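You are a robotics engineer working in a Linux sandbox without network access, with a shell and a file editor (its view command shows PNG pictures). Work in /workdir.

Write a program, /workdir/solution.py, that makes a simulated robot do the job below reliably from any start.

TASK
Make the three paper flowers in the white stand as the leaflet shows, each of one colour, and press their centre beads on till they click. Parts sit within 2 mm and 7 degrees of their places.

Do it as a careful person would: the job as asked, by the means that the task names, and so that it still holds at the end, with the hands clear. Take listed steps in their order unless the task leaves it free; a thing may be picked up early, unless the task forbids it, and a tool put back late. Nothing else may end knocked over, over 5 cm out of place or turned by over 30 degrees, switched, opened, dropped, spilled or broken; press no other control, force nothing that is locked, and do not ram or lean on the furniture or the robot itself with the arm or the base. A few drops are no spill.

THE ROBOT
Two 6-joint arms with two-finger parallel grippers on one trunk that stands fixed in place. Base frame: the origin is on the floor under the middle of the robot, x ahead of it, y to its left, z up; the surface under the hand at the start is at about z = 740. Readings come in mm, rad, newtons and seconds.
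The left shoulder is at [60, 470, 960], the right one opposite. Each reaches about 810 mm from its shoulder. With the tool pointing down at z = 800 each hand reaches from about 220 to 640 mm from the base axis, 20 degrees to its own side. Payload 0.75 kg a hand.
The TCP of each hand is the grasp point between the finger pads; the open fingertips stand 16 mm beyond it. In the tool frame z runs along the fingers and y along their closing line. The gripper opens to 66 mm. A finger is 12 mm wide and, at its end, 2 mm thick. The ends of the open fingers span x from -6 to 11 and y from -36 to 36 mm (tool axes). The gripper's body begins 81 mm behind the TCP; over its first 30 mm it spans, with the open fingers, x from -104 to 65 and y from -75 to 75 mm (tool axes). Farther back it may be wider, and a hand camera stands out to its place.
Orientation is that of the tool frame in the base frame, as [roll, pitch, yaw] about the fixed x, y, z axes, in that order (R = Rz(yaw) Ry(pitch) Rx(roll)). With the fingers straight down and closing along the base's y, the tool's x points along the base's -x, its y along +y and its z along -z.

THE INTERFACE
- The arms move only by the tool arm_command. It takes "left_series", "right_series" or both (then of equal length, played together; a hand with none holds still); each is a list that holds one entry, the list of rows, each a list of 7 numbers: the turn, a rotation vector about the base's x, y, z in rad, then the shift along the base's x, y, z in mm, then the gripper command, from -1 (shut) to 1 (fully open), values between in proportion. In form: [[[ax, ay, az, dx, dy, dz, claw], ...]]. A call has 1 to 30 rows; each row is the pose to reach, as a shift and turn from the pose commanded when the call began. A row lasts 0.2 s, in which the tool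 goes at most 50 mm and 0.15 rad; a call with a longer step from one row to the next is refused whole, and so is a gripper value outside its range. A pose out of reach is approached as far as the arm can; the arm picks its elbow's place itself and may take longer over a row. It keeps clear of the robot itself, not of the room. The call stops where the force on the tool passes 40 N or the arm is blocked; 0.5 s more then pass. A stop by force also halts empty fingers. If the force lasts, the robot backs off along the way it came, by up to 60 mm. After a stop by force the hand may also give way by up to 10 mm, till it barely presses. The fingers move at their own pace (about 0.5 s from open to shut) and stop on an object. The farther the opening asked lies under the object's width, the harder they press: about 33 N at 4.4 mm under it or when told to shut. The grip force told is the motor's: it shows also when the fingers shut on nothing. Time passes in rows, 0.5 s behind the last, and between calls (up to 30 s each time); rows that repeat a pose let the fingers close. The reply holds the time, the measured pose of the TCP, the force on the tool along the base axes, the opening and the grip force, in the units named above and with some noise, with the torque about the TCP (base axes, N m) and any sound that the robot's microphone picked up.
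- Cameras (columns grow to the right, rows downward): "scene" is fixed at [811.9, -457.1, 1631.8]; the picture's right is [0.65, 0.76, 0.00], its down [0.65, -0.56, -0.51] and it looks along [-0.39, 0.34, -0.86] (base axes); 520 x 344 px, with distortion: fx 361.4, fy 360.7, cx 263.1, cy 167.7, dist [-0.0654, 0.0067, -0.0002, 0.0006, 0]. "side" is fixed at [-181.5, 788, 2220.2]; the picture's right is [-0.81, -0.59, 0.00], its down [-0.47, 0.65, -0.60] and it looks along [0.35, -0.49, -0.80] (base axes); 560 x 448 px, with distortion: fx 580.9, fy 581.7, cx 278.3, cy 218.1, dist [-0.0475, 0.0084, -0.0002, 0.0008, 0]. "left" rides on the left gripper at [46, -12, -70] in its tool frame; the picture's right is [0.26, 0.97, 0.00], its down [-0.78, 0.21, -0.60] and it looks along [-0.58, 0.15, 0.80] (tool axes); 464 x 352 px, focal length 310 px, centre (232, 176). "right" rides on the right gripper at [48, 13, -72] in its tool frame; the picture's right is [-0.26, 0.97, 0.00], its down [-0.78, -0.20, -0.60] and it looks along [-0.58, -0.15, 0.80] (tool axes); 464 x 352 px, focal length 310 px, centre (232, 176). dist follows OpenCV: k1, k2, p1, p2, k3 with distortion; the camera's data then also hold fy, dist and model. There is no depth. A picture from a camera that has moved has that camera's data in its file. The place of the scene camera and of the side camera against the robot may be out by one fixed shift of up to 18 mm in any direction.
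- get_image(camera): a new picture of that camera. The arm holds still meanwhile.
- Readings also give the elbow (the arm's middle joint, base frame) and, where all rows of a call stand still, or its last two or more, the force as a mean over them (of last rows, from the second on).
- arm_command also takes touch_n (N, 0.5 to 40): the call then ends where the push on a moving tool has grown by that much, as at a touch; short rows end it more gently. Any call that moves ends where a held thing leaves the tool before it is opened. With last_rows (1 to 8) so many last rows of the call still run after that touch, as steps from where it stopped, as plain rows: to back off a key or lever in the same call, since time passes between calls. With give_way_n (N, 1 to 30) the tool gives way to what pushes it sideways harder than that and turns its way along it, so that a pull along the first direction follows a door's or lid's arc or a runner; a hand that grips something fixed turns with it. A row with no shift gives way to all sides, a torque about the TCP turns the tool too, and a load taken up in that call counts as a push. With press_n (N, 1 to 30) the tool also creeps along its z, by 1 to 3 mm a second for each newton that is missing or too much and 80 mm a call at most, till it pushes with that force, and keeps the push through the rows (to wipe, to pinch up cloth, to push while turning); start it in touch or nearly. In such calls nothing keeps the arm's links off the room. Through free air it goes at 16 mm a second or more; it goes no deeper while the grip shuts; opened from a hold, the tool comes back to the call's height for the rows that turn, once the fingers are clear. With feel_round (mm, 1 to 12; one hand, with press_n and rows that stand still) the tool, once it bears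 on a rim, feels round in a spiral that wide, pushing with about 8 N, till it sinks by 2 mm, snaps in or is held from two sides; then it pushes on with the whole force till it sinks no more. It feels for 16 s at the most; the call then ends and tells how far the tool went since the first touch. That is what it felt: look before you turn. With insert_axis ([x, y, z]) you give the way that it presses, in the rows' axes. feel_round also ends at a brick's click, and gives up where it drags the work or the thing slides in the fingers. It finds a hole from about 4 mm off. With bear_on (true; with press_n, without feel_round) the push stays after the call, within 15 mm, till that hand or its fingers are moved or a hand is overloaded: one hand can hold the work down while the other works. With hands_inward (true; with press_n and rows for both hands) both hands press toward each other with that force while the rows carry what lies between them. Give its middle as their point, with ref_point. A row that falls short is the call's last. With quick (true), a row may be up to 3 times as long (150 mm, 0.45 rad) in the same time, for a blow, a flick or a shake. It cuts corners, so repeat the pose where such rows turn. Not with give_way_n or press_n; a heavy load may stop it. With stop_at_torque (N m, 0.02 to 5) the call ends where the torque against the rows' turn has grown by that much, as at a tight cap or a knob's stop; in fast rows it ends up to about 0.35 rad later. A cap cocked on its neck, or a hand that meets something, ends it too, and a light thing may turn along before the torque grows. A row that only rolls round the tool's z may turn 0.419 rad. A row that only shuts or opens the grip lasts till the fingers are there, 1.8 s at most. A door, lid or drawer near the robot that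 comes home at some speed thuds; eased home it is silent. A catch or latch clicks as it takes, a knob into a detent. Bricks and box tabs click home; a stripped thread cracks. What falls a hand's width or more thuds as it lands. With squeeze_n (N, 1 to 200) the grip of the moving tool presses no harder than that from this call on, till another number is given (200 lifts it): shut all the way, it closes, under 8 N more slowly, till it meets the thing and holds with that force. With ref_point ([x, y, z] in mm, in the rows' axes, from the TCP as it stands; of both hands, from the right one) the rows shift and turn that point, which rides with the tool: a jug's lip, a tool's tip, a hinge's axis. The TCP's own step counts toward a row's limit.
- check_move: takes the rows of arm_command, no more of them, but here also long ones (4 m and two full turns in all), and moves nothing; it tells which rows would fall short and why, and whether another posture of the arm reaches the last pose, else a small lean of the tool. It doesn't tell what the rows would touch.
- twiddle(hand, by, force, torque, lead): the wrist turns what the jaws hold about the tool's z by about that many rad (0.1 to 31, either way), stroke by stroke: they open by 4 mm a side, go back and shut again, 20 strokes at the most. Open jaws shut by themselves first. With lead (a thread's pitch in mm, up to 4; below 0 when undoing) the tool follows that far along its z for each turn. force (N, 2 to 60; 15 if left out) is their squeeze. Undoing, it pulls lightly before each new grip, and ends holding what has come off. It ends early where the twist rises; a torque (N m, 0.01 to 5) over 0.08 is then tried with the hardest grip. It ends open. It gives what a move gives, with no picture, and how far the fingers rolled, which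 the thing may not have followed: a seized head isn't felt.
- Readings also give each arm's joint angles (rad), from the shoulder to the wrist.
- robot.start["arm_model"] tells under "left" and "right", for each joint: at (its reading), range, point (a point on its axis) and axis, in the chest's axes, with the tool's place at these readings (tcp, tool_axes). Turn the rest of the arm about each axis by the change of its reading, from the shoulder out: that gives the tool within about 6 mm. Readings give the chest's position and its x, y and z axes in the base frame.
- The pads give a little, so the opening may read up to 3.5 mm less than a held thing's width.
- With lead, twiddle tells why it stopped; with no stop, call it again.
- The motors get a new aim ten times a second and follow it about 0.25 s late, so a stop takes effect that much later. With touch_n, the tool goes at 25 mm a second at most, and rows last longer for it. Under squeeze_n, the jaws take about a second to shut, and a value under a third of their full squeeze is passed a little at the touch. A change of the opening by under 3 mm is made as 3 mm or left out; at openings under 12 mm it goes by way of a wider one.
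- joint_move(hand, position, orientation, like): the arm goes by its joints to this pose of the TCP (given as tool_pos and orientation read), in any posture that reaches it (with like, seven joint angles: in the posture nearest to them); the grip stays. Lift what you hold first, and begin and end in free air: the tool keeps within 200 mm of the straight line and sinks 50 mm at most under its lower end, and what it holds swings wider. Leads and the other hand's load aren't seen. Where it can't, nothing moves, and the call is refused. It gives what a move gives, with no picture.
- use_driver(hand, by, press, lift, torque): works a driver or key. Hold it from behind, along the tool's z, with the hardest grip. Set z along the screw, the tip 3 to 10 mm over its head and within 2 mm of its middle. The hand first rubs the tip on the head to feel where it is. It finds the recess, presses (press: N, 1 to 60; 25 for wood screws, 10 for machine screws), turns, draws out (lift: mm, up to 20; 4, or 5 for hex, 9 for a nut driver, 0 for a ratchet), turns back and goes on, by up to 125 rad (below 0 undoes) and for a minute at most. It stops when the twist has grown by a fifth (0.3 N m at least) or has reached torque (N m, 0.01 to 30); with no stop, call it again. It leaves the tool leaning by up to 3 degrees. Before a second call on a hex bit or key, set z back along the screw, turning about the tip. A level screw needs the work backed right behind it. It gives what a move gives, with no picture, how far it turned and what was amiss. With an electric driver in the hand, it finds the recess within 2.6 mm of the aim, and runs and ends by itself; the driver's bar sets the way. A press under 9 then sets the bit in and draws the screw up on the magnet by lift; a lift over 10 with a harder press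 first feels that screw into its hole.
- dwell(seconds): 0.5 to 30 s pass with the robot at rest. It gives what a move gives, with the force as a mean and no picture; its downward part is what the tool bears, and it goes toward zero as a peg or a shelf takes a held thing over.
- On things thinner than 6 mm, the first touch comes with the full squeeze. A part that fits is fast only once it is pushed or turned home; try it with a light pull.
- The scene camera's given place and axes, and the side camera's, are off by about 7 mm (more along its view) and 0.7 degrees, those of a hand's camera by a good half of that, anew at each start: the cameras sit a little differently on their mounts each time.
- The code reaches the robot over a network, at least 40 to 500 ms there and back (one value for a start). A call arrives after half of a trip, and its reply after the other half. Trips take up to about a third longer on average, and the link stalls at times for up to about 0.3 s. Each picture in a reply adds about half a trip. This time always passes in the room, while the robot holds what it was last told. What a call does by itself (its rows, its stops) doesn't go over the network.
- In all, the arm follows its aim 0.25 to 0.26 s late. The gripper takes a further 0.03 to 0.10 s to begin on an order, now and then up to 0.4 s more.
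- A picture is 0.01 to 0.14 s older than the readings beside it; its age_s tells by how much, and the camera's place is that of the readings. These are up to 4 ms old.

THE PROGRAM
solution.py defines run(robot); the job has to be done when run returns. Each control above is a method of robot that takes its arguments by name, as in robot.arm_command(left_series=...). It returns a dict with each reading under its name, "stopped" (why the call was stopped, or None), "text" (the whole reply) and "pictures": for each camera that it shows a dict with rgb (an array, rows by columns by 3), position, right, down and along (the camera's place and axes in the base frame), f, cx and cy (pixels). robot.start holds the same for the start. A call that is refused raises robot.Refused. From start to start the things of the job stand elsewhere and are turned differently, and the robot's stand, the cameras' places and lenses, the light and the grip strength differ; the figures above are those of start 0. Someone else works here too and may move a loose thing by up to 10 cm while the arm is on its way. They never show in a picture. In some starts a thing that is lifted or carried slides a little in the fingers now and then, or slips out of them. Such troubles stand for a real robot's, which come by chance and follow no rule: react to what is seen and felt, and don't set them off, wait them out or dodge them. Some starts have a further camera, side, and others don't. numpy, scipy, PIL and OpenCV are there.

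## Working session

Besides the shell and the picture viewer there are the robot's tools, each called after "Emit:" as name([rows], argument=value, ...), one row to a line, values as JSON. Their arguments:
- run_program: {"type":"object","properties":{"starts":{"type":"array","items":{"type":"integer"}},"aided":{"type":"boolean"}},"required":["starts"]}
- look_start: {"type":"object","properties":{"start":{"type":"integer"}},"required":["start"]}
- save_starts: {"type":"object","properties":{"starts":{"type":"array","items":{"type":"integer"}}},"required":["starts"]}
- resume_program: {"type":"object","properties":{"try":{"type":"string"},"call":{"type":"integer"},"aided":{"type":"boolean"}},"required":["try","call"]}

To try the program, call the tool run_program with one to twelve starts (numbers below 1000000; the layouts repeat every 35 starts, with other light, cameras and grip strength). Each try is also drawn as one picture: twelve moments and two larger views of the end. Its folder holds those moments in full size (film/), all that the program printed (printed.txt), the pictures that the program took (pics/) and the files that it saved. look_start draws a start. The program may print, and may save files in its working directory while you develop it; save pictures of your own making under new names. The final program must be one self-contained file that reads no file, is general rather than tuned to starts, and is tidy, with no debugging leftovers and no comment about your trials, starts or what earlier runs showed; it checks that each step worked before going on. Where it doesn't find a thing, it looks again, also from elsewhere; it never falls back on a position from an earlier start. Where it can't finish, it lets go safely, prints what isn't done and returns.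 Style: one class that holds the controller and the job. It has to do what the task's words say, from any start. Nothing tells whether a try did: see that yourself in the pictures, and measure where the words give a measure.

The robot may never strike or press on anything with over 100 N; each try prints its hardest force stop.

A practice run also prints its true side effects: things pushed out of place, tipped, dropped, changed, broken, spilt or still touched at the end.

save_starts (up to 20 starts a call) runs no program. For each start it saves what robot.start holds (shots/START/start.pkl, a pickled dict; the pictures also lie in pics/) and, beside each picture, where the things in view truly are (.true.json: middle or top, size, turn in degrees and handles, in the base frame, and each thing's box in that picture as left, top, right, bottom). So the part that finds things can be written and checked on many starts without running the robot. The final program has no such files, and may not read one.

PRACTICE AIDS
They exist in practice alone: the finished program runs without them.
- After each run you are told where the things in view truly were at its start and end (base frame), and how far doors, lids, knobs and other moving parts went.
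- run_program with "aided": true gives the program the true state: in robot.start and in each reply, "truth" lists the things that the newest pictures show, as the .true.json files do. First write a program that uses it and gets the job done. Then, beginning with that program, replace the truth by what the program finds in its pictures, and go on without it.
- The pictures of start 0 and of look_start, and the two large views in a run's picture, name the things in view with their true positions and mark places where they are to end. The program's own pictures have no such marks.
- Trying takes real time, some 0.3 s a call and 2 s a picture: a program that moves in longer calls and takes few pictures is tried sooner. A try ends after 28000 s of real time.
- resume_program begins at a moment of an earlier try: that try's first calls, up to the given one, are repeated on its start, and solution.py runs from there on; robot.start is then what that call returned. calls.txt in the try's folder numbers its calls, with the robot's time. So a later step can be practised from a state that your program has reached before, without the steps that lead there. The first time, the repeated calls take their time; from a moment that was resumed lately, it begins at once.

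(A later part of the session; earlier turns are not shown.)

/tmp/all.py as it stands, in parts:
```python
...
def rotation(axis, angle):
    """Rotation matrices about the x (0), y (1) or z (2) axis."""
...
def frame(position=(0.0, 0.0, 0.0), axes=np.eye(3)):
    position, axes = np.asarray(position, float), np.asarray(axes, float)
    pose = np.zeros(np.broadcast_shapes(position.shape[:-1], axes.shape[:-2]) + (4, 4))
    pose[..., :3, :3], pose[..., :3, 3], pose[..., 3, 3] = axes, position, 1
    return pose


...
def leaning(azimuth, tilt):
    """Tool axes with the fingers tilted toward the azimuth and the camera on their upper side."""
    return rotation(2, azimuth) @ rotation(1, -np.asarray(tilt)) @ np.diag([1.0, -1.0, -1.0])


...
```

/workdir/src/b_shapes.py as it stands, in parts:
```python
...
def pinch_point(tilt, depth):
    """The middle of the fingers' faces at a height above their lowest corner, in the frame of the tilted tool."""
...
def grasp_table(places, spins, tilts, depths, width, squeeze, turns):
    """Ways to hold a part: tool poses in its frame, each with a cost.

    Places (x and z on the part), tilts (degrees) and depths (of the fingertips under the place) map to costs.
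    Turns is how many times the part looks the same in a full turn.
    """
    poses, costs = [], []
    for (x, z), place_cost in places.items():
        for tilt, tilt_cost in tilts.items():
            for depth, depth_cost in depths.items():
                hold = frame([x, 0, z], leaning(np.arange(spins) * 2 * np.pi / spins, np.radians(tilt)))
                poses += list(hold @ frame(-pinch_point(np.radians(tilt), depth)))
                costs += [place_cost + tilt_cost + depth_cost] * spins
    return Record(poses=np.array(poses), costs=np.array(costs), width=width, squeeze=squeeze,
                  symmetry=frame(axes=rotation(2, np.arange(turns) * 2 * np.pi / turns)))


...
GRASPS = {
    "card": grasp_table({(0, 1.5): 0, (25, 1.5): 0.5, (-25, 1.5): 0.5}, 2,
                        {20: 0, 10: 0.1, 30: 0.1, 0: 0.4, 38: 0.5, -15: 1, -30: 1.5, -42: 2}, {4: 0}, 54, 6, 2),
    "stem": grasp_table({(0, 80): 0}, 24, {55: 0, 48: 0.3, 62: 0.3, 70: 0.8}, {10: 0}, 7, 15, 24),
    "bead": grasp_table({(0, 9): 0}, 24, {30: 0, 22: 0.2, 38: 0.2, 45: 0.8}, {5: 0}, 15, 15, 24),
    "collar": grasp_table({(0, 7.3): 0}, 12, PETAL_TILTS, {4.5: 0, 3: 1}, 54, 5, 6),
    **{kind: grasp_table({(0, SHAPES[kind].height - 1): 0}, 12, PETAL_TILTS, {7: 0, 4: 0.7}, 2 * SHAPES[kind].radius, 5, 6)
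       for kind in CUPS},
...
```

```bash
cd /workdir; cat src/g_stock.py src/h_plan.py src/i_skills.py; for f in dev/rec.py dev/off.py dev/show.py dev/lg.py dev/mk.sh dev/e10.py dev/e11.py dev/e12.py dev/e13.py; do echo "#### $f"; cat $f; done
```

```text
    # ------------------------------------------------------------ knowing the table

    def survey(self):
        """Looks at the whole table with both hands and learns the arms' errors from the pictures."""
        for side in SIDES:
            self.park(side)
        for side in SIDES:
            shots = self.look_round(side)
            self.overview += shots
            white = np.median([white_of(shot.image) for shot in shots], 0)
            self.arms[side].white = self.arms[side].white * white
            for shot in shots:
                shot.image /= white
            self.find_fingers(side, shots)
        return self.calibrate()

    def floor_under(self, points, margin=2.0):
        """The height of the board, or else the table, under points."""
        on_board = [(np.abs(apply(invert(board), points)[..., :2]) < np.add(BOARD_HALF, margin)).all(-1)
                    for board in self.boards]
        return np.where(np.any(on_board, 0), BOARD_Z, TABLE_Z)

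    def take_stock(self):
        """Finds the furniture, the stand and all parts in the overview."""
        self.boards, self.easel = find_boards(self.overview), find_easel(self.overview)
        shots = [without(shot, easel_body(self.easel)) for shot in self.overview]
        card, stand = find_card(shots, CARD_Z + 3), find_bare_stand(shots)
        stems = find_standing_stems(shots)
        self.stand = Record(kind="stand", pose=stand)
        self.parts = [Record(kind="card", colour="green", pose=shifted(card, -3 * UP))]
        self.parts += [Record(kind="stem", colour="green", pose=pose) for pose in stems]
        blocks = [block_under(pose) for pose in stems]
        shots = [without(shot, apply(stand, SHAPES["stand"].points), apply(card, SHAPES["card"].points * 1.04), *blocks)
                 for shot in shots]
        for colour, kinds in (*((colour, CUPS) for colour in COLOURS), ("green", ["collar"]), ("brown", ["bead"])):
            self.parts += [Record(kind=kind, colour=colour, pose=pose) for kind, pose in find_loose(shots, colour, kinds, True, 3)]
        pegs = np.concatenate([apply(board, box_corners(*rows, [BOARD_Z + 2.5])) for board, rows in zip(self.boards, PEGS)])
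        rises = np.arange(0, 1.01, 1 / 14)
        leaflet = [[8 + 130 * rise, y, TABLE_Z + 260 * rise] for rise in rises for y in np.linspace(-200, 200, 21)]
        leaflet += [[x, y, TABLE_Z + z] for x in (50, 90, 130, 170) for y in (-195, 195) for z in (10, 40)]
        self.fixtures = np.concatenate([balls(apply(self.easel, leaflet), 15), balls(pegs, 3), *(
            balls(pose[:3, 3] + box_corners((-6, 6), (-6, 6), (6, 16)), 7) for pose in stems)])

    # ------------------------------------------------------------ choosing grasps

    def pose_costs(self, side, poses, opening, obstacles, headroom):
        """How poor tool poses are, for the arm and for the room round the hand; infinite for those that won't do."""
        costs = strain(self.joints_for(side, poses)) + strain(self.joints_for(side, shifted(poses, headroom * UP)))
        able = np.isfinite(costs)
        if able.any():
            gaps = np.minimum(*(self.room(side, shifted(poses[able], up * UP), opening, obstacles, load=False)
                                for up in (0, 20)))
            ends = apply(poses[able], finger_ends(opening).reshape(-1, 3))
            clear = (ends[..., 2] - self.floor_under(ends)).min(-1) > 0.5
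            costs[able] += np.where(clear & (gaps > 0), 2 * np.exp(-np.abs(gaps) / 4), np.inf)
        return costs

    def best_goal(self, side, kind, grasp, goals, obstacles):
        """Of some poses for a part, the one that suits a grasp best, and its cost."""
        costs = self.pose_costs(side, goals @ grasp, min(GRASPS[kind].width + 8, OPEN), obstacles, 35)
        return goals[np.argmin(costs)], costs.min()

    def plan(self, part, goals, sides=SIDES):
        """The best hand and grasp for taking a part to one of the goals, or None."""
        table, obstacles = GRASPS[part.kind], self.obstacles(but=part)
        best = Record(cost=np.inf)
        for side in sides:
            costs = table.costs + self.pose_costs(side, part.pose @ table.poses, min(table.width + 14, OPEN), obstacles, 40)
            for k in np.argsort(costs):
                if costs[k] >= best.cost:
                    break
                goal, cost = self.best_goal(side, part.kind, table.poses[k], goals, obstacles)
                if costs[k] + cost < best.cost:
                    best = Record(cost=costs[k] + cost, side=side, grasp=table.poses[k], arrival=goal @ table.poses[k])
        return best if best.cost < np.inf else None

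    def viewpoints(self, side, target, distance):
        """Tool poses from which the camera looks down on a point, the best first."""
        tilts = np.radians(np.repeat([28, 20, 36, 44, 52], 24))
        axes = leaning(np.tile(np.arange(24) * np.pi / 12, 5), tilts)
        eye = self.arms[side].model.mount[:3, 3]
        poses = frame(target - axes @ (eye + distance * unit(FINGERTIPS + [4, 0, 0] - eye)), axes)
        costs = self.pose_costs(side, poses, OPEN, self.obstacles(), 10) + 6 * (tilts - np.radians(28)) ** 2
        costs += 0.1 * length(self.joints_for(side, poses) - self.arms[side].joints)
        return poses[np.argsort(costs)[:np.isfinite(costs).sum()]]

    # ------------------------------------------------------------ handling

    def shut(self, side, squeeze):
        self.set_opening(side, 0)
        self.send(side, [self.arms[side].aim] * 2, squeeze_n=squeeze)

    def open_to(self, side, opening):
        self.set_opening(side, opening)
        self.send(side, [self.arms[side].aim] * 2)

    def hop(self, side, pose):
        """A short, straight move that needn't end exactly."""
        return self.steer(side, pose, within=(2.5, 2.5), tries=1, pace=20.0)

    def past_load(self, shot):
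        """The picture without what the hand holds."""
        held = self.arms[shot.side].held
        if not held:
            return shot
        shape = SHAPES[held.part.kind]
        body = apply(shot.tool @ held.pose, shape.points + 1.5 * np.sign(shape.points - shape.centre))
        return without(shot, body)

    def peek(self, side, pose, points, other=None):
        """A picture of some points past the hand's load, from as near a pose as can be.

        Given another picture, it is taken from a different direction than that one.
        """
        arm = self.arms[side]
        last = self.past_load(arm.shot)
        free = grow(np.pad(last.clear, 1), -9)[1:-1, 1:-1]
        shifts = np.concatenate([ring(radius, lift, count=16) for radius in range(0, 121, 8) for lift in (0, 15, 35)])
        poses = shifted(pose, shifts)
        seen = sample(free, project(last, apply(last.tool @ invert(poses), points))).all(-1)
        poses, shifts = poses[seen], shifts[seen]
        ways = unit(points.mean(0) - apply(poses, arm.model.mount[:3, 3]))
        costs = length(shifts) / 50 + 3 * length(ways[:, :2]) + 0.3 * strain(self.joints_for(side, poses))
        if other:
            costs -= 9 * np.minimum(length(ways - unit(points.mean(0) - other.pose[:3, 3])), 0.45)
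        obstacles = self.obstacles()
        for k in np.argsort(costs)[:np.isfinite(costs).sum()]:
            if self.room(side, poses[k:k + 1], arm.opening, obstacles)[0] > 5:
                self.hop(side, poses[k])
                return self.look(side)
        return None

    def clutter(self, colour, but=None):
        """The bodies of the known things of one colour."""
        things = [part for part in self.parts if part.colour == colour and part is not but and part.pose is not None]
        bodies = [as_balls(part.kind, part.pose) for part in things]
        return [(body[:, None, :3] + (body[:, None, 3:] + 2) * box_corners(*[(-1, 1)] * 3)).reshape(-1, 3) for body in bodies]

    def fit_load(self, shot, trust=(3.0, 0.15, 0.15)):
        """Finds how the part lies in the hand; returns how badly its outline matches."""
        held = self.arms[shot.side].held
        view = without(shot, *self.clutter(held.part.colour, held.part))
        pose, miss = fit(SHAPES[held.part.kind], [held.part.colour], shot.tool @ held.pose, [view], trust, (4, 2, 0, 0))
        held.pose = invert(shot.tool) @ pose
        return miss

    def tool_for(self, side, goal):
        """The tool pose that brings the held part to a goal, turned as nearly as planned as its symmetry allows."""
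        held = self.arms[side].held
        poses = goal @ GRASPS[held.part.kind].symmetry @ invert(held.pose)
        return poses[np.argmax((poses[:, :3, :3] * held.arrival[:3, :3]).sum((1, 2)))]
#### dev/rec.py

import pickle as _pickle, time as _time
class _Rec:
    def __init__(s,r): s._r=r; s.start=r.start; s.Refused=r.Refused; s.log=[]; s.notes=[]; s.t0=_time.time()
    def __getattr__(s,n):
        f=getattr(s._r,n)
        def g(**k):
            try: r=f(**k)
            except s.Refused as e: s.log.append((n,k,str(e))); print('REFUSED',n,e); raise
            s.log.append((n,k,dict(r)))
            if n!='get_image':
                for l in r['text'].split('\n'):
                    if l.strip() and not l.startswith(('left_','right_','chest','clock','taken','truth')) and 'allow a turn' not in l: print('  [%d]'%len(s.log),l[:160])
            return r
        return g
    def save(s): _pickle.dump((dict(s.start),s.log,s.notes),open('log.pkl','wb')); print('real s',round(_time.time()-s.t0),'cpu',round(_time.process_time()))

def _begin(robot,path):
    r=_Rec(robot); F=Florist.__new__(Florist); F.__dict__=_pickle.load(open(path,'rb')); F.robot=r; F.take_readings(robot.start); r.shots=[]
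    return r,F
_look=Florist.look
def _look2(self,side):
    s=_look(self,side); r=self.robot
    if hasattr(r,'log'):
        s.call=len(r.log); r.__dict__.setdefault('shots',[]).append(Record(**{**vars(s),'image':s.image.astype(np.float16),'masks':{}}))
    return s
Florist.look=_look2
def _end(r,F):
    F.robot=None
    for s in F.overview: s.masks={}
    _pickle.dump(F.__dict__,open('state.pkl','wb')); _pickle.dump(r.__dict__.get('shots',[]),open('shots.pkl','wb')); r.save(); print('calls',len(r.log))
def _p(T):
    return '%s tilt %.1f az %.0f yaw %.1f'%(T[:3,3].round(1).tolist(),np.degrees(np.arccos(np.clip(abs(T[2,2]),0,1))),np.degrees(heading(T[:,2])),np.degrees(heading(T[:,0])))
#### dev/off.py
import sys,glob,pickle,time,json,os
os.environ['OMP_NUM_THREADS']='1'; os.environ['OPENBLAS_NUM_THREADS']='1'
open('/tmp/all.py','w').write(''.join(open(f).read() for f in sorted(glob.glob('/workdir/src/[a-y]*.py')))); exec(compile(open('/tmp/all.py').read(),'/tmp/all.py','exec'))
sys.path.insert(0,'/workdir/dev'); from mont import mont; from plot import plot; from lay import layout
np.set_printoptions(precision=2,suppress=True,linewidth=220); cv2.setNumThreads(1)
def rpose(r,h): return frame(r[h+'_tool_pos'],Rotation.from_euler('xyz',r[h+'_orientation']).as_matrix())
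def cpose(P): return frame(P['position'],Rotation.from_matrix(np.array([P['right'],P['down'],P['along']]).T).as_matrix())
def bgr(shot,g=0.8): return (np.clip(shot.image*0.85,0,1)**g*255).astype(np.uint8)[...,::-1].copy()
def outline(im,shot,shape,pose,col=(0,0,255),s=1):
    a=render(shot,shape,pose,(0,0,464,352),0.5); a=cv2.resize(a,None,fx=s,fy=s,interpolation=cv2.INTER_LINEAR)
    c,_=cv2.findContours((a>.5).astype(np.uint8),cv2.RETR_LIST,cv2.CHAIN_APPROX_NONE); cv2.drawContours(im,c,-1,col,1)
def loadF(st,path=None):
    F=Florist.__new__(Florist); F.__dict__=pickle.load(open(path or f'/tmp/F{st}.pkl','rb')); return F
def shots_of(run):
    S=pickle.load(open(f'/workdir/runs/{run}/shots.pkl','rb'))
    for s in S: s.image=s.image.astype(np.float32)
    return S
def log_of(run): return pickle.load(open(f'/workdir/runs/{run}/log.pkl','rb'))
def _p(T):
    return '%s tilt %.1f az %.0f yaw %.1f'%(T[:3,3].round(1).tolist(),np.degrees(np.arccos(np.clip(abs(T[2,2]),0,1))),np.degrees(heading(T[:,2])),np.degrees(heading(T[:,0])))
def rectify(s,T,xr,yr,k=8,gamma=0.8):
    xs=np.arange(*xr,1/k); ys=np.arange(*yr,1/k); P=np.dstack([*np.meshgrid(xs,ys),np.zeros((len(ys),len(xs)))])
    px=project(s,apply(T,P)).astype(np.float32); return cv2.remap(bgr(s,gamma),px[...,0],px[...,1],cv2.INTER_CUBIC)
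#### dev/show.py
exec(open('/workdir/dev/off.py').read())
S=shots_of(sys.argv[1]); idx=eval(sys.argv[2]) if len(sys.argv)>2 else range(len(S)); cols=int(sys.argv[3]) if len(sys.argv)>3 else 4; sc=float(sys.argv[4]) if len(sys.argv)>4 else 1
idx=[i for i in idx if i<len(S)]
mont([bgr(S[i]) for i in idx],'view/a.png',cols,sc,['%d:%d'%(i,S[i].call) for i in idx])
#### dev/lg.py
exec(open('/workdir/dev/off.py').read())
st,L,_=log_of(sys.argv[1])
for i in eval(sys.argv[2]):
    n,k,r=L[i-1]; print('--',i,n,{a:b for a,b in k.items() if 'series' not in a})
    for a,b in k.items():
        if 'series' in a and len(sys.argv)>3: print(a); print(np.array(b[0]))
    if n!='get_image':
        h=[x for x in SIDES if x+'_series' in k or k.get('hand')==x]; h=h[0] if h else 'right'
        print('\n'.join(l for l in r['text'].split('\n') if l.startswith(h) or not l.startswith(('left','right','chest'))))
#### dev/mk.sh
#!/bin/bash
cd /workdir; cat src/[a-y]*.py dev/rec.py "$@" > solution.py; python3 -m py_compile solution.py
#### dev/e10.py
def run(robot):
    r,F=_begin(robot,'/workdir/runs/016_start0/state.pkl')
    try:
        P=F.parts[0]; G=GRASPS['card']; goals=F.stand.pose@frame([0,0,6])@G.symmetry
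        pl=F.plan(P,goals); h=pl.side; arm=F.arms[h]; print(h,pl.cost,_p(pl.grasp))
        F.set_opening(h,OPEN); F.travel(h,shifted(P.pose@pl.grasp,50*UP)); s=F.look(h)
        pose,miss=fit(SHAPES['card'],['green'],P.pose,[s],(4,.005,.05),(4,2,0,0)); print('card',_p(P.pose),_p(pose),miss)
        P.pose=pose; T=pose@pl.grasp
        F.steer(h,shifted(T,12*UP),pace=15); print(F.steer(h,T,within=(.8,.7)),_p(F.tool_pose(h)),_p(T))
        F.shut(h,6); print('opening',arm.opening,F.reply[h+'_grasp_force']); arm.held=Record(part=P,pose=invert(F.tool_pose(h))@P.pose,arrival=pl.arrival); F.look(h)
        F.hop(h,shifted(T,30*UP)); s=F.look(h); print('held',_p(arm.held.pose)); m=F.fit_load(s); print('held',_p(arm.held.pose),m,arm.opening)
        base=F.tool_for(h,shifted(F.stand.pose,18*UP))
        F.travel(h,base); spots=[]
        for k in (-1,1):
            hole=apply(F.stand.pose,[k*PITCH,0,-RECESS]); s=F.peek(h,base,hole+ring(9,0)); spots.append(find_hole(s,hole,6)); print(spots[-1])
        F.stand.pose=frame(np.mean(spots,0)+RECESS*UP,rotation(2,heading(spots[1]-spots[0]))); print('stand',_p(F.stand.pose),length(spots[1]-spots[0]))
        F.hop(h,base); s=F.look(h); m=F.fit_load(s,(1,.05,.05)); print('held',_p(arm.held.pose),m,arm.opening)
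        goal=shifted(F.stand.pose,3.5*UP); T=F.tool_for(h,goal); pt=arm.held.pose[:3,3]
        print(F.steer(h,shifted(T,5*UP),pt,(.5,1))); print(F.steer(h,T,pt,(.4,.7)),_p(F.tool_pose(h)@arm.held.pose),_p(goal)); F.look(h)
        F.open_to(h,OPEN); arm.held=None; P.pose=shifted(goal,-6.5*UP); F.look(h)
        F.hop(h,shifted(T,50*UP)); s=F.look(h)
        F.hop(h,shifted(T,110*UP)); s2=F.look(h)
        pose,miss=fit(SHAPES['card'],['green'],P.pose,[s,s2],(4,.05,.05),(4,2,0,0)); print('card in stand',_p(invert(F.stand.pose)@pose),miss)
    finally: _end(r,F)
#### dev/e11.py
def run(robot):
    r,F=_begin(robot,'/workdir/runs/018_start0/state.pkl')
    try:
        G=GRASPS['stem']; sh=SHAPES['stem']; card=apply(F.stand.pose,box_corners((-101,101),(-30,30),[0]))
        for P,k in zip(sorted(F.parts[1:4],key=lambda P:P.pose[0,3]),(1,-1,0)):
            hole=apply(F.stand.pose,[k*PITCH,0,-RECESS])
            pl=F.plan(P,frame(hole-15*UP)@G.symmetry); h=pl.side; arm=F.arms[h]; print('=====',h,pl.cost,_p(P.pose@pl.grasp),_p(pl.arrival))
            F.set_opening(h,44); F.travel(h,shifted(P.pose@pl.grasp,45*UP)); s=F.look(h)
            pose,miss=fit(sh,['green','wood'],P.pose,[without(s,block_under(P.pose))],(3,.02,1e-3),(4,2,1)); print('stem',_p(P.pose),_p(pose),miss)
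            P.pose=pose; T=pose@pl.grasp
            print(F.steer(h,T,within=(.8,1.5),pace=12),_p(F.tool_pose(h)),_p(T))
            F.shut(h,15); print('opening',arm.opening,F.reply[h+'_grasp_force']); arm.held=Record(part=P,pose=invert(F.tool_pose(h))@P.pose,arrival=pl.arrival)
            F.glide(h,shifted(T,45*UP),pace=5); s=F.look(h); print('held',_p(arm.held.pose),_p(F.tool_pose(h)))
            base=F.tool_for(h,frame(hole+15*UP)); side=apply(F.stand.pose,[0,1,0])-F.stand.pose[:3,3]; side*=np.sign(side@(SHOULDER[h]-hole))
            F.travel(h,shifted(base,55*side)); s=F.look(h)
            pose,miss=fit(sh,['green','wood'],s.tool@arm.held.pose,[without(s,card)],(3,.1,1e-3),(4,2,0,0)); arm.held.pose=invert(s.tool)@pose; print('held',_p(arm.held.pose),miss)
            base=F.tool_for(h,frame(hole+15*UP))
            s=F.peek(h,base,hole+ring(7,0)); spot=find_hole(s,hole,4); print('hole',hole,spot)
            pt=arm.held.pose[:3,3]; T=F.tool_for(h,frame(spot))
            print(F.steer(h,shifted(T,7*UP),pt,(.5,1)),_p(F.tool_pose(h)@arm.held.pose)); F.look(h)
            for d in (4,12,20):
                F.glide(h,shifted(T,-d*UP),pt,pace=3); print(d,_p(F.tool_pose(h)@arm.held.pose),F.reply[h+'_ft_force'])
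            F.look(h)
            F.open_to(h,44); arm.held=None; s=F.look(h); F.hop(h,shifted(T,30*UP)); s2=F.look(h)
            best=min((fit(Record(**{**vars(make_shape([rings((2.5,100),(2.5,125),(1.5,126))]))}),['wood'],frame(spot-d*UP),[s,s2],(5,.02,1e-3),(4,2,1,0)) for d in (25,40)),key=lambda f:f[1]); print('placed',_p(best[0]),best[1]); P.pose=best[0]
    finally: _end(r,F)
#### dev/e12.py
def run(robot):
    r,F=_begin(robot,'/workdir/runs/019_start0/state.pkl')
    try:
        st=sorted(F.parts[1:4],key=lambda P:P.pose[2,3]); st[0].pose=frame([543-50*.66-6,8-50*.75,745],rotation(2,.855)@rotation(1,np.pi/2)); st[1].pose=frame([454.2,-102.3,748]); st[2].pose=frame([450.7,-32.2,766])
        stem=st[2]; seat=100
        for kind,col,spin in (('collar','green',30),('large','yellow',0),('middle','yellow',30),('small','yellow',0)):
            G=GRASPS[kind]; sh=SHAPES[kind]
            goal=frame(apply(stem.pose,[0,0,seat+2]),F.stand.pose[:3,:3]@rotation(2,np.radians(spin)))
            opts=[(F.plan(P,goal@G.symmetry),P) for P in F.parts if P.kind==kind and P.colour==col]; pl,P=min((o for o in opts if o[0]),key=lambda o:o[0].cost)
            h=pl.side; arm=F.arms[h]; print('=====',kind,h,round(pl.cost,2),_p(pl.grasp),_p(pl.arrival))
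            F.set_opening(h,G.width+14); F.travel(h,shifted(P.pose@pl.grasp,45*UP)); s=F.look(h)
            pose,miss=fit(sh,[col],P.pose,[without(s,*F.clutter(col,P))],(4,.1,.1),(4,2,0,0)); print('part',_p(P.pose),_p(pose),round(float(miss),3))
            P.pose=pose; T=pose@pl.grasp
            F.steer(h,shifted(T,14*UP),within=(1.5,2),pace=15,tries=2); print(F.steer(h,T,within=(1,1),pace=6,tries=2),_p(F.tool_pose(h)),_p(T))
            F.shut(h,G.squeeze); print('opening',arm.opening,F.reply[h+'_grasp_force']); arm.held=Record(part=P,pose=invert(F.tool_pose(h))@P.pose,arrival=pl.arrival)
            F.glide(h,shifted(T,35*UP),pace=7); s=F.look(h); print('held',_p(arm.held.pose)); m=F.fit_load(s); print('held',_p(arm.held.pose),round(float(m),3),arm.opening)
            top=apply(stem.pose,[0,0,STEM]); base=F.tool_for(h,frame(top+14*UP,goal[:3,:3])); F.travel(h,base); R=[]; s=None
            for _ in range(2):
                s=F.peek(h,base,top+ring(6,0),s); R.append((s,find_pin(F.past_load(s),top,6))); m=F.fit_load(s,(1,.05,.05)); print('held',_p(arm.held.pose),round(float(m),3),R[-1][1])
            top=meeting_point(R,top[2],2); print('pin',top)
            pt=arm.held.pose[:3,3]; T=F.tool_for(h,frame(top,goal[:3,:3]))
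            F.hop(h,shifted(T,12*UP)); print(F.steer(h,shifted(T,3*UP),pt,(.5,1.2)),_p(F.tool_pose(h)@arm.held.pose)); F.look(h)
            F.glide(h,shifted(T,-8*UP),pt,pace=2.5); s=F.look(h); print('down',_p(F.tool_pose(h)@arm.held.pose)); m=F.fit_load(s,(2,.1,.05)); print('held',_p(arm.held.pose),round(float(m),3))
            F.glide(h,shifted(T,(seat+3-STEM)*UP),pt,pace=4); print('down',_p(F.tool_pose(h)@arm.held.pose))
            F.open_to(h,G.width+10); arm.held=None; F.hop(h,shifted(T,15*UP)); s=F.look(h)
            pose,miss=fit(sh,[col],shifted(goal,-2*UP),[without(s,*F.clutter(col,P))],(3,.1,.1),(4,2,0,0)); print('placed',_p(invert(stem.pose)@pose),round(float(miss),3),np.degrees(heading(goal[:,0])))
            P.pose=shifted(goal,-2*UP); seat+=sh.hub
    finally: _end(r,F)
#### dev/e13.py
def run(robot):
    r,F=_begin(robot,'/workdir/runs/019_start0/state.pkl')
    try:
        st=sorted(F.parts[1:4],key=lambda P:P.pose[2,3]); st[0].pose=None; st[1].pose=frame([454.2,-102.3,748]); st[2].pose=frame([450.7,-32.2,766])
        col=[P for P in F.parts if P.kind=='collar']; get=lambda k,c:[P for P in F.parts if P.kind==k and P.colour==c][0]
        c1=min(col,key=lambda P:length(P.pose[:2,3]-[510,-302]))
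        for h,P,notch,sq in (('right',c1,0,5),('right',c1,1,5),('right',c1,1,12),('left',get('large','pink'),0,5),('left',get('large','pink'),1,5),('left',get('middle','purple'),0,5),('left',get('small','yellow'),0,5),('left',get('small','yellow'),1,5)):
            kind=P.kind; G=GRASPS[kind]; sh=SHAPES[kind]; arm=F.arms[h]
            gs=G.poses[:12][(1-notch)::2]; c=F.pose_costs(h,P.pose@gs,min(G.width+14,66),F.obstacles(P),40); g=gs[np.argmin(c)]
            print('=====',kind,h,'notch',notch,'sq',sq,c.min().round(2))
            F.set_opening(h,G.width+14); F.travel(h,shifted(P.pose@g,45*UP)); s=F.look(h)
            pose,miss=fit(sh,[P.colour],P.pose,[without(s,*F.clutter(P.colour,P))],(4,.1,.2),(4,2,0,0)); print('part',_p(pose),round(float(miss),3))
            P.pose=pose; T=pose@g
            F.steer(h,shifted(T,14*UP),within=(1.5,2),pace=15,tries=2); F.steer(h,T,within=(1,1),pace=6,tries=2)
            F.shut(h,sq); arm.held=Record(part=P,pose=invert(F.tool_pose(h))@P.pose,arrival=T); print('held',_p(arm.held.pose),arm.opening,F.reply[h+'_grasp_force'])
            for up in (0,8,30):
                if up: F.glide(h,shifted(T,up*UP),pace=5)
                s=F.look(h); m=F.fit_load(s); print(up,'held',_p(arm.held.pose),round(float(m),3),arm.opening,F.reply[h+'_grasp_force'])
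                if F.reply['stopped']: break
            else: F.steer(h,shifted(P.pose@invert(arm.held.pose),UP),tries=1,pace=5)
            F.open_to(h,G.width+14); arm.held=None; F.hop(h,shifted(T,45*UP))
    finally: _end(r,F)
```

View /workdir/start0/pics/000_scene.png

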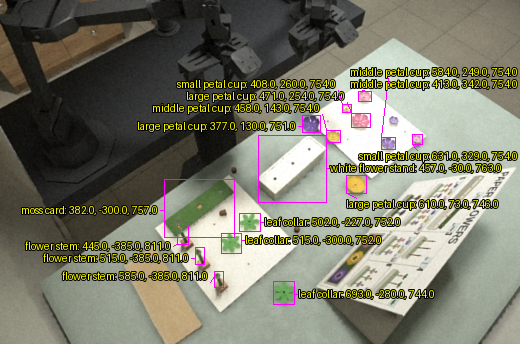

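```bash
cd /workdir; ls view runs start0/pics | head -120; cat dev/t10.py dev/t13.py dev/t15.py dev/lay.py
```

```text
runs:
002_start1
004_start0
005_start0
006_start0
007_start0
008_start0
008_start3
009_start0
010_start0
010_start35
010_start70
011_start0
012_start0
013_start1
013_start23
013_start33
013_start8
013_start9
014_start0
014_start8
015_start0
015_start1
015_start13
015_start14
015_start18
015_start26
015_start3
015_start33
015_start5
015_start8
016_start0
017_start0
018_start0
019_start0
020_start0
021_start0

start0/pics:
000_left.json
000_left.png
000_right.json
000_right.png
000_scene.json
000_scene.png
000_side.json
000_side.png

view:
a.png
a0.png
a13.png
b.png
left.png
m1.png
m2.png
m3.png
right.png
s1.png
s23.png
s33.png
s8.png
s9.png
scene.png
side.png
exec(open('/workdir/dev/off.py').read())
for st in map(int,sys.argv[1:]):
    t0=time.time(); F=Florist.__new__(Florist); F.__dict__=pickle.load(open(f'/workdir/runs/015_start{st}/state.pkl','rb'))
    for h in SIDES:
        sh=[s for s in F.overview if s.side==h]; w=np.median([white_of(s.image) for s in sh],0); F.arms[h].white=F.arms[h].white*w
        for s in sh: s.image/=w
        if not F.find_fingers(h,sh): print('fingers?')
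    ok=F.calibrate(); print(st,ok,round(time.time()-t0))
    for h in SIDES: print('  ',h,(F.arms[h].errors*ARM_ERRORS*np.where(ARM_ERRORS<.1,1e3,1)).round(0).astype(int))
    TR=np.array([t['centre'] for t in layout(st)]); E={h:[] for h in SIDES}
    for m in F.landmarks_in(F.overview):
        p=apply(m.shot.pose,m.local); j=np.argmin(length(TR-p)); r=unit(p-m.shot.pose[:3,3]); e=TR[j]-p
        if length(e)<25: E[m.shot.side].append(e-r*(e@r))
    print('   lateral err',[(len(E[h]),np.mean(E[h],0).round(1).tolist(),np.std(E[h],0).round(1).tolist()) for h in SIDES])
    pickle.dump(F.__dict__,open(f'/tmp/F{st}.pkl','wb'))
exec(open('/workdir/dev/off.py').read())
for st in map(int,sys.argv[1:]):
    F=loadF(st); t0=time.time(); L=layout(st)
    for s in F.overview: s.masks={}
    F.take_stock(); o=[]
    for P in F.parts[4:]:
        k,T=P.kind,P.pose; p=apply(T,SHAPES[k].centre); t=min(L,key=lambda t:length(t['centre']-p)); d=length((t['centre']-p)[:2]); tilt=np.degrees(np.arccos(T[2,2]))
        if tilt>12 and k!='bead': o.append('%s %s t%.0f'%(P.colour[:2],k[:3],tilt)+(' [%s d%.0f t%d]'%(t['name'][:3],d,t['tilt']) if d<20 else ' (%.0f,%.0f)'%tuple(p[:2])))
    print(st,len(F.parts),'; '.join(o),'%.0f s'%(time.time()-t0))
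    pg=F.fixtures[F.fixtures[:,3]==3][:,:3]; print('   pegs',[apply(invert(F.boards[int(p[1]<0)]),p)[:2].round().astype(int).tolist() for p in pg])
    pickle.dump(F.__dict__,open(f'/tmp/G{st}.pkl','wb'))
exec(open('/workdir/dev/off.py').read())
def desc(F,P,pl,goals):
    if pl is None: return 'NONE'
    g=pl.grasp; T=P.pose@g; goal,c=F.best_goal(pl.side,P.kind,g,goals,F.obstacles(P))
    return '%s%.1f t%.0f'%(pl.side[0],pl.cost,np.degrees(np.arctan2(g[2,0],-g[2,2])))
for st in map(int,sys.argv[1:]):
    F=loadF(st,f'/tmp/G{st}.pkl'); t0=time.time(); S=F.stand.pose; print(st,S[:2,3],np.degrees(heading(S[:,0])).round())
    o=[]
    for P in F.parts:
        sy=GRASPS[P.kind].symmetry
        if P.kind=='card': gs=[S@frame([0,0,3])@sy]
        else: gs=[S@frame([k*PITCH,0,(-35 if P.kind=='stem' else 70)])@sy for k in ((-1,0,1) if P.colour in('green','brown') else [COLOURS.index(P.colour)-1])]
        o.append(P.kind[:3]+' '+'/'.join(desc(F,P,F.plan(P,g),g) for g in gs))
    print('  ','; '.join(o),'%.1f s'%(time.time()-t0))
import json,glob,numpy as np
def layout(s):
    T={}
    for f in sorted(glob.glob(f'/workdir/shots/{s%35}/pics/*.true.json')):
        for t in json.load(open(f))['things']: T[(t['name'],tuple(t['centre']))]=t
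    return list(T.values())
if __name__=='__main__':
  for s in range(35):
    L=layout(s); st=[t for t in L if 'stand' in t['name']]; cd=[t for t in L if 'card' in t['name']]
    if not st: print(s,'no stand'); continue
    c=np.array(st[0]['centre'][:2]); y=st[0]['yaw']; u=np.array([np.cos(np.radians(y)),np.sin(np.radians(y))])
    o=f"{s:2d} ({c[0]:.0f},{c[1]:4.0f}) y{y:4.0f}"
    for sh in([60,470],[60,-470]):
        o+='  | '+' '.join('%3.0f'%np.linalg.norm(c+k*66*u-sh) for k in(-1,0,1))+' w%3.0f'%min(np.linalg.norm(c+k*115*u-sh) for k in(-1,1))
    far=[(t['name'].split()[0],round(min(np.linalg.norm(np.array(t['centre'][:2])-sh) for sh in([60,470],[60,-470])))) for t in L]
    print(o,cd and (cd[0]['centre'][:2],cd[0]['yaw']),[f for f in far if f[1]>660],[(t['name'].split()[0],t['tilt']) for t in L if t['tilt']>8])
```

```bash
cd /workdir; python3 - <<'E'
import re
s=open('src/b_shapes.py').read()
s=s.replace('''                hold = frame([x, 0, z], leaning(np.arange(spins) * 2 * np.pi / spins, np.radians(tilt)))
                poses += list(hold @ frame(-pinch_point(np.radians(tilt), depth)))
                costs += [place_cost + tilt_cost + depth_cost] * spins
''','''                hold = frame([x, 0, z], leaning(np.radians(spins), np.radians(tilt)))
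                poses += list(hold @ frame(-pinch_point(np.radians(tilt), depth)))
                costs += [place_cost + tilt_cost + depth_cost] * len(spins)
''')
s=s.replace("(-25, 1.5): 0.5}, 2,","(-25, 1.5): 0.5}, (0, 180),")
s=s.replace("{(0, 80): 0}, 24,","{(0, 80): 0}, range(0, 360, 15),")
s=s.replace("{(0, 9): 0}, 24,","{(0, 9): 0}, range(0, 360, 15),")
s=s.replace("{(0, 7.3): 0}, 12,","{(0, 7.3): 0}, range(30, 360, 60),")
s=s.replace("- 1): 0}, 12,","- 1): 0}, range(0, 360, 30),")
open('src/b_shapes.py','w').write(s)
s=open('dev/e12.py').read()
s=s.replace("st[0].pose=frame([543-50*.66-6,8-50*.75,745],rotation(2,.855)@rotation(1,np.pi/2));","st[0].pose=None;")
open('dev/e12.py','w').write(s)
E
dev/mk.sh dev/e12.py; grep -n "range(" src/b_shapes.py
```

```text
21:    angles = np.arange(count) * 2 * np.pi / count
53:    for k in range(6):
88:    body = np.r_[balls(box_corners([0], [0], np.arange(3, STEM, 6)), 3.7), [[0, 0, SHOULDER_Z - 3, 7]]]
181:                  symmetry=frame(axes=rotation(2, np.arange(turns) * 2 * np.pi / turns)))
188:    "stem": grasp_table({(0, 80): 0}, range(0, 360, 15), {55: 0, 48: 0.3, 62: 0.3, 70: 0.8}, {10: 0}, 7, 15, 24),
189:    "bead": grasp_table({(0, 9): 0}, range(0, 360, 15), {30: 0, 22: 0.2, 38: 0.2, 45: 0.8}, {5: 0}, 15, 15, 24),
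190:    "collar": grasp_table({(0, 7.3): 0}, range(30, 360, 60), PETAL_TILTS, {4.5: 0, 3: 1}, 54, 5, 6),
191:    **{kind: grasp_table({(0, SHAPES[kind].height - 1): 0}, range(0, 360, 30), PETAL_TILTS, {7: 0, 4: 0.7}, 2 * SHAPES[kind].radius, 5, 6)
```

Emit:
resume_program(try="019_start0", call=247)

```text
start 0: the program ran to its end; ended at 570 s after 106 calls; force stops 0; side effects: none; picture: runs/022_start0/film.png
truly, at the start (base frame, mm): white flower stand middle [457.0, -30.0, 763.0], turned -87.0 degrees; moss card middle [382.0, -300.0, 757.0], turned -90.0 degrees; flower stem middle [585.0, -385.0, 811.0], turned -90.0 degrees; leaf collar middle [693.0, -280.0, 744.0], turned -164.0 degrees; large petal cup middle [471.0, 254.0, 754.0], turned 89.0 degrees; middle petal cup middle [413.0, 342.0, 754.0], turned -77.0 degrees; small petal cup middle [631.0, 329.0, 754.0], turned 91.0 degrees; flower stem middle [515.0, -385.0, 811.0], turned -90.0 degrees; leaf collar middle [515.0, -300.0, 752.0], turned -90.0 degrees; large petal cup middle [610.0, 73.0, 746.0], turned 174.0 degrees; middle petal cup middle [458.0, 143.0, 754.0], turned -44.0 degrees; small petal cup middle [408.0, 260.0, 754.0], turned -49.0 degrees; flower stem middle [445.0, -385.0, 811.0], turned -90.0 degrees; leaf collar middle [502.0, -227.0, 752.0], turned 176.0 degrees; large petal cup middle [377.0, 130.0, 751.0], turned 54.0 degrees; middle petal cup middle [584.0, 249.0, 754.0], turned -55.0 degrees
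truly, at the end (base frame, mm): white flower stand middle [457.0, -30.0, 763.0], turned -87.0 degrees; moss card middle [457.0, -30.0, 785.0], turned 93.0 degrees; flower stem middle [456.0, -29.0, 829.0], turned -39.0 degrees; leaf collar middle [693.0, -280.0, 744.0], turned -164.0 degrees; large petal cup middle [471.0, 254.0, 754.0], turned 89.0 degrees; middle petal cup middle [413.0, 342.0, 754.0], turned -77.0 degrees; small petal cup middle [631.0, 329.0, 754.0], turned 91.0 degrees; flower stem middle [461.0, -99.0, 811.0], turned -45.0 degrees; leaf collar middle [456.0, 8.0, 791.0], turned -65.0 degrees; large petal cup middle [442.0, -71.0, 793.0], turned -143.0 degrees; middle petal cup middle [456.0, -30.0, 872.0], turned 63.0 degrees; small petal cup middle [457.0, -30.0, 875.0], turned 94.0 degrees; flower stem middle [587.0, 69.0, 746.0], turned -153.0 degrees; leaf collar middle [500.0, -229.0, 752.0], turned 175.0 degrees; large petal cup middle [377.0, 130.0, 751.0], turned 54.0 degrees; middle petal cup middle [584.0, 249.0, 754.0], turned -55.0 degrees
.9, -33.5, 891.2] tilt 0.5 az -21 yaw -26.7
down [454.8, -36.1, 887.5] tilt 1.5 az 125 yaw -26.7
held [-7.2, 10.5, 13.3] tilt 81.0 az -40 yaw -110.8 0.245
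down [448.3, -41.2, 886.4] tilt 48.4 az -25 yaw -23.5
  [50] left hand out of reach, approached as far as the arm can: row 1 (row 1: the arm can't take that pose from this posture; short by 0.0 mm and 0.052 rad)
placed [-7.4, -7.3, 97.7] tilt 44.2 az -20 yaw 94.8 0.664 93.45038755788963
===== middle left 2.23 [6.9, 4.0, 22.6] tilt 30.0 az -150 yaw -150.0 [443.6, -28.7, 903.4] tilt 30.0 az -27 yaw -26.5
part [452.2, 140.0, 747.5] tilt 1.8 az 101 yaw 16.0 [451.7, 140.7, 749.0] tilt 0.2 az -119 yaw 16.2 0.005
True [457.2, 146.5, 771.0] tilt 29.3 az -135 yaw -133.9 [457.2, 146.4, 771.6] tilt 29.8 az -134 yaw -133.8
opening 41.9 7.2
held [-3.9, 1.7, 22.7] tilt 29.6 az -0 yaw -146.6
held [-3.8, 0.1, 22.7] tilt 29.4 az 4 yaw -146.8 0.022 41.9
pin score 0.98 [ 0.08 -0.16  0.  ]
held [-3.8, -0.1, 22.4] tilt 29.8 az 5 yaw -146.6 0.028 [451.075 -32.325 892.   ]
pin score 0.75 [ 0.13 -0.23 -0.68]
held [-3.0, -0.6, 18.8] tilt 34.7 az 12 yaw -146.1 0.043 [450.025 -32.75  892.   ]
pin [450.65307936 -32.61862991 893.74074426]
True [450.2, -32.7, 896.6] tilt 0.4 az -41 yaw 123.9
down [449.2, -32.5, 886.3] tilt 0.1 az -26 yaw 123.6
held [-3.0, -0.6, 18.8] tilt 34.7 az 12 yaw -146.1 9.0
down [449.1, -32.3, 881.2] tilt 0.4 az 111 yaw 123.6
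placed [0.0, 0.0, 112.8] tilt 0.0 az -177 yaw 123.5 9.0 123.45038755788963
===== small left 2.5 [7.9, -0.0, 21.6] tilt 30.0 az 180 yaw 180.0 [443.6, -28.7, 907.4] tilt 30.0 az -27 yaw -26.5
part [402.4, 258.0, 747.5] tilt 0.6 az 78 yaw 11.2 [402.4, 258.7, 748.2] tilt 0.5 az -35 yaw 11.5 0.047
True [410.7, 260.7, 769.1] tilt 30.1 az -170 yaw -167.9 [410.3, 260.2, 769.8] tilt 30.4 az -169 yaw -168.3
opening 28.9 6.0
held [-1.9, 1.5, 22.4] tilt 29.7 az 0 yaw -179.8
held [-1.6, 0.6, 22.3] tilt 31.1 az -1 yaw 180.0 0.078 28.9
pin score 0.8 [ 0.08 -0.17  0.03]
held [2.2, -0.6, 15.8] tilt 36.3 az 1 yaw 178.7 0.105 [450.725 -31.975 892.   ]
pin score 0.89 [ 0.1  -0.19 -0.31]
held [0.0, -0.2, 19.7] tilt 27.2 az 3 yaw 179.8 0.033 [450.3 -32.6 892. ]
pin [450.53596032 -32.27196841 892.85448853]
False [450.3, -31.1, 895.5] tilt 0.2 az -77 yaw 153.6
down [450.2, -31.0, 885.8] tilt 0.2 az -137 yaw 153.4
held [0.0, -0.2, 19.7] tilt 27.2 az 3 yaw 179.8 9.0
down [451.2, -31.7, 888.0] tilt 0.3 az -81 yaw 153.7
placed [0.0, 0.0, 117.8] tilt 0.0 az 0 yaw 93.5 9.0 93.45038755788963
real s 429 cpu 6
calls 106
```

```bash
cd /workdir; cat runs/022_start0/printed.txt | head -40; python3 dev/show.py 022_start0 "range(16)" 4 0.8
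```

```text
===== collar right 0.31 [0.0, 8.1, 17.4] tilt 30.0 az -90 yaw -90.0 [451.2, -40.3, 885.4] tilt 30.0 az 93 yaw 93.5
part [509.6, -302.3, 747.7] tilt 1.4 az -84 yaw 30.0 [506.6, -304.3, 746.6] tilt 0.6 az 13 yaw 29.4 0.016
True [502.5, -297.7, 764.3] tilt 29.9 az -62 yaw -60.0 [502.8, -297.2, 764.0] tilt 29.8 az -62 yaw -60.3
opening 53.5 7.1
held [-1.8, -0.1, 19.1] tilt 30.0 az 0 yaw -89.9
held [-1.7, 0.1, 19.0] tilt 30.1 az 1 yaw -89.6 0.011 53.5
pin score 0.6 [ 0.12 -0.3  -0.77]
held [-1.0, 0.1, 21.4] tilt 28.8 az 3 yaw -89.6 0.011 [449.4 -27.4 892. ]
pin score 0.82 [ 0.03 -0.1   0.05]
held [-1.0, 0.2, 21.3] tilt 28.9 az 2 yaw -89.9 0.01 [451.    -31.625 892.   ]
pin [451.05609608 -29.58756753 885.58101102]
False [452.3, -29.4, 889.6] tilt 0.3 az 6 yaw -176.8
down [451.8, -30.5, 878.3] tilt 0.4 az -175 yaw -176.4
held [-3.0, 9.4, 23.2] tilt 36.3 az -46 yaw -102.6 0.988
down [460.9, -28.5, 863.0] tilt 26.1 az -173 yaw -177.0
placed [4.4, -2.3, 98.8] tilt 0.6 az -133 yaw 126.2 0.993 123.45038755788963
===== large left 1.34 [-3.5, 6.1, 18.6] tilt 37.0 az -60 yaw -60.0 [450.3, -25.1, 894.4] tilt 37.0 az -87 yaw -86.5
part [605.3, 70.8, 739.5] tilt 2.5 az -144 yaw -5.8 [604.7, 70.4, 741.8] tilt 3.0 az 2 yaw -6.1 0.015
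True [602.7, 76.0, 760.7] tilt 36.4 az -69 yaw -63.7 [602.8, 76.9, 760.5] tilt 36.0 az -70 yaw -64.1
opening 51.4 4.4
held [-5.3, -0.7, 17.1] tilt 37.4 az 0 yaw -64.6
held [-7.4, 1.8, 13.7] tilt 34.5 az -6 yaw -53.8 0.033 51.4
pin score 0.75 [ 0.04 -0.12  0.09]
held [-7.4, 2.2, 13.8] tilt 34.4 az -12 yaw -54.6 0.01 [450.5   -32.325 892.   ]
pin score 0.46 [ 0.17 -0.35 -0.72]
held [-7.5, 2.1, 13.7] tilt 35.1 az -11 yaw -54.6 0.023 [451.2  -35.95 892.  ]
pin [451.37252124 -33.72291509 886.89553899]
  [41] stopped in row 3 (left hand): the held thing left the tool; the commanded pose is now the measured one
False [451.9, -33.5, 891.2] tilt 0.5 az -21 yaw -26.7
down [454.8, -36.1, 887.5] tilt 1.5 az 125 yaw -26.7
held [-7.2, 10.5, 13.3] tilt 81.0 az -40 yaw -110.8 0.245
down [448.3, -41.2, 886.4] tilt 48.4 az -25 yaw -23.5
  [50] left hand out of reach, approached as far as the arm can: row 1 (row 1: the arm can't take that pose from this posture; short by 0.0 mm and 0.052 rad)
placed [-7.4, -7.3, 97.7] tilt 44.2 az -20 yaw 94.8 0.664 93.45038755788963
===== middle left 2.23 [6.9, 4.0, 22.6] tilt 30.0 az -150 yaw -150.0 [443.6, -28.7, 903.4] tilt 30.0 az -27 yaw -26.5
part [452.2, 140.0, 747.5] tilt 1.8 az 101 yaw 16.0 [451.7, 140.7, 749.0] tilt 0.2 az -119 yaw 16.2 0.005
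True [457.2, 146.5, 771.0] tilt 29.3 az -135 yaw -133.9 [457.2, 146.4, 771.6] tilt 29.8 az -134 yaw -133.8
opening 41.9 7.2
held [-3.9, 1.7, 22.7] tilt 29.6 az -0 yaw -146.6
held [-3.8, 0.1, 22.7] tilt 29.4 az 4 yaw -146.8 0.022 41.9
```

View /workdir/view/a.png

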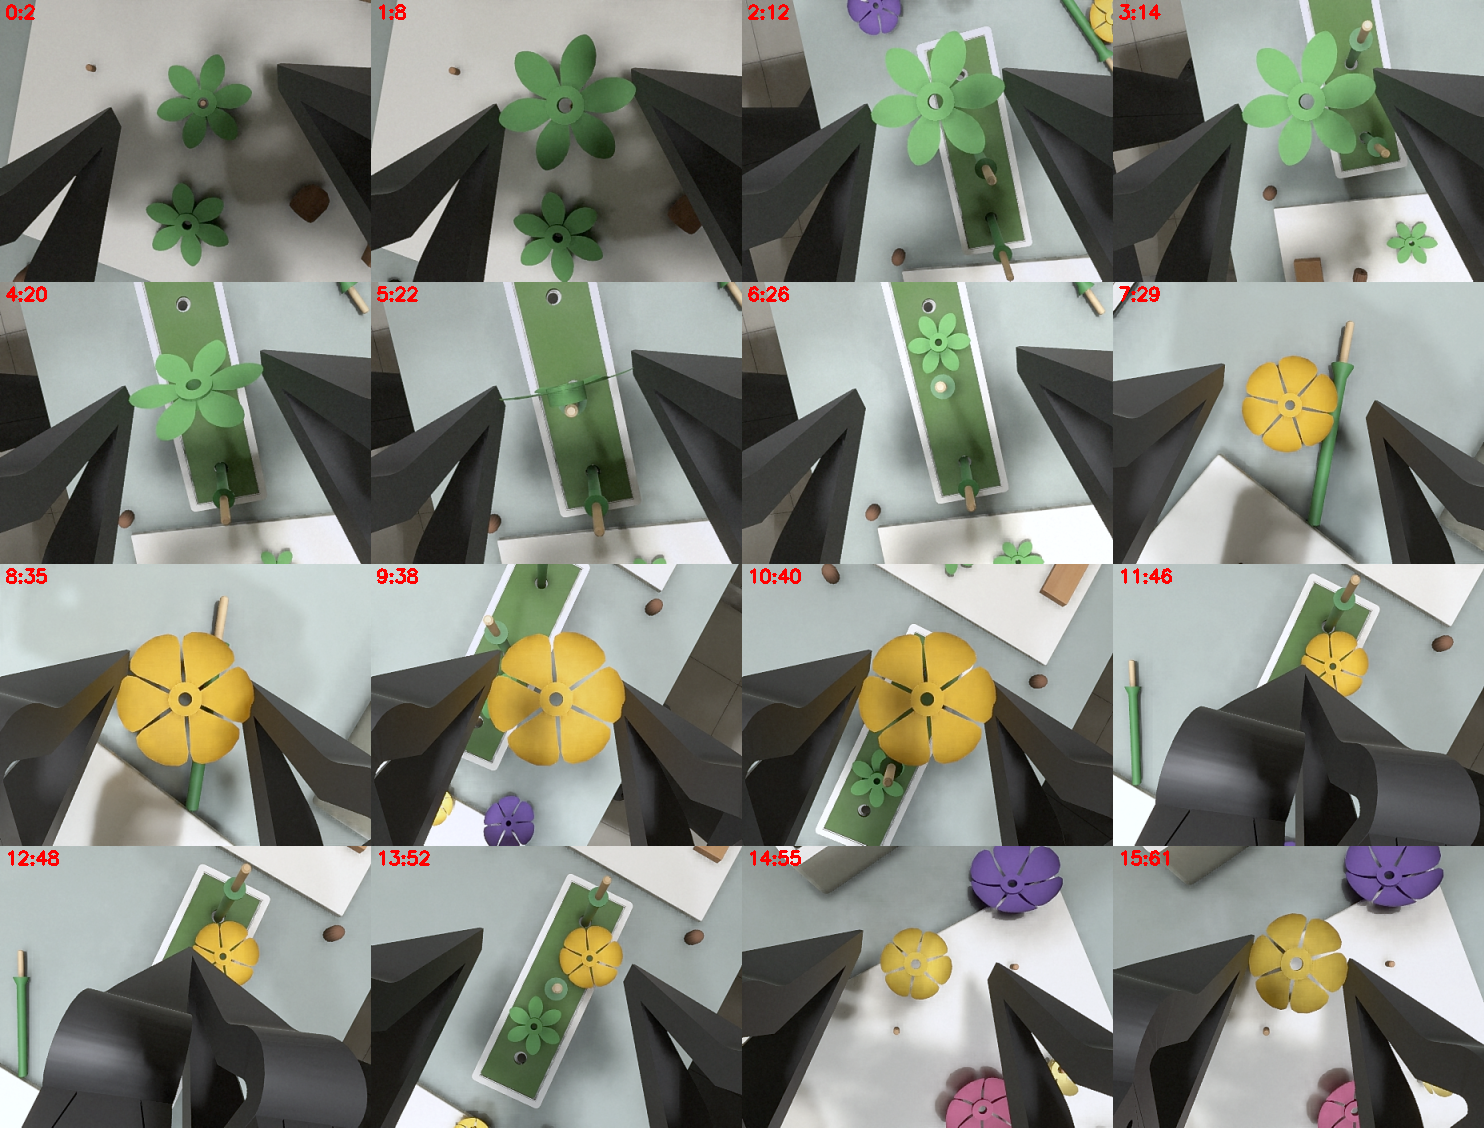

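```bash
cd /workdir; python3 dev/show.py 022_start0 "[2,10,16,17,18,19,20,23,24,25,26,27]" 3 1.15
```

```text
(no output)
```

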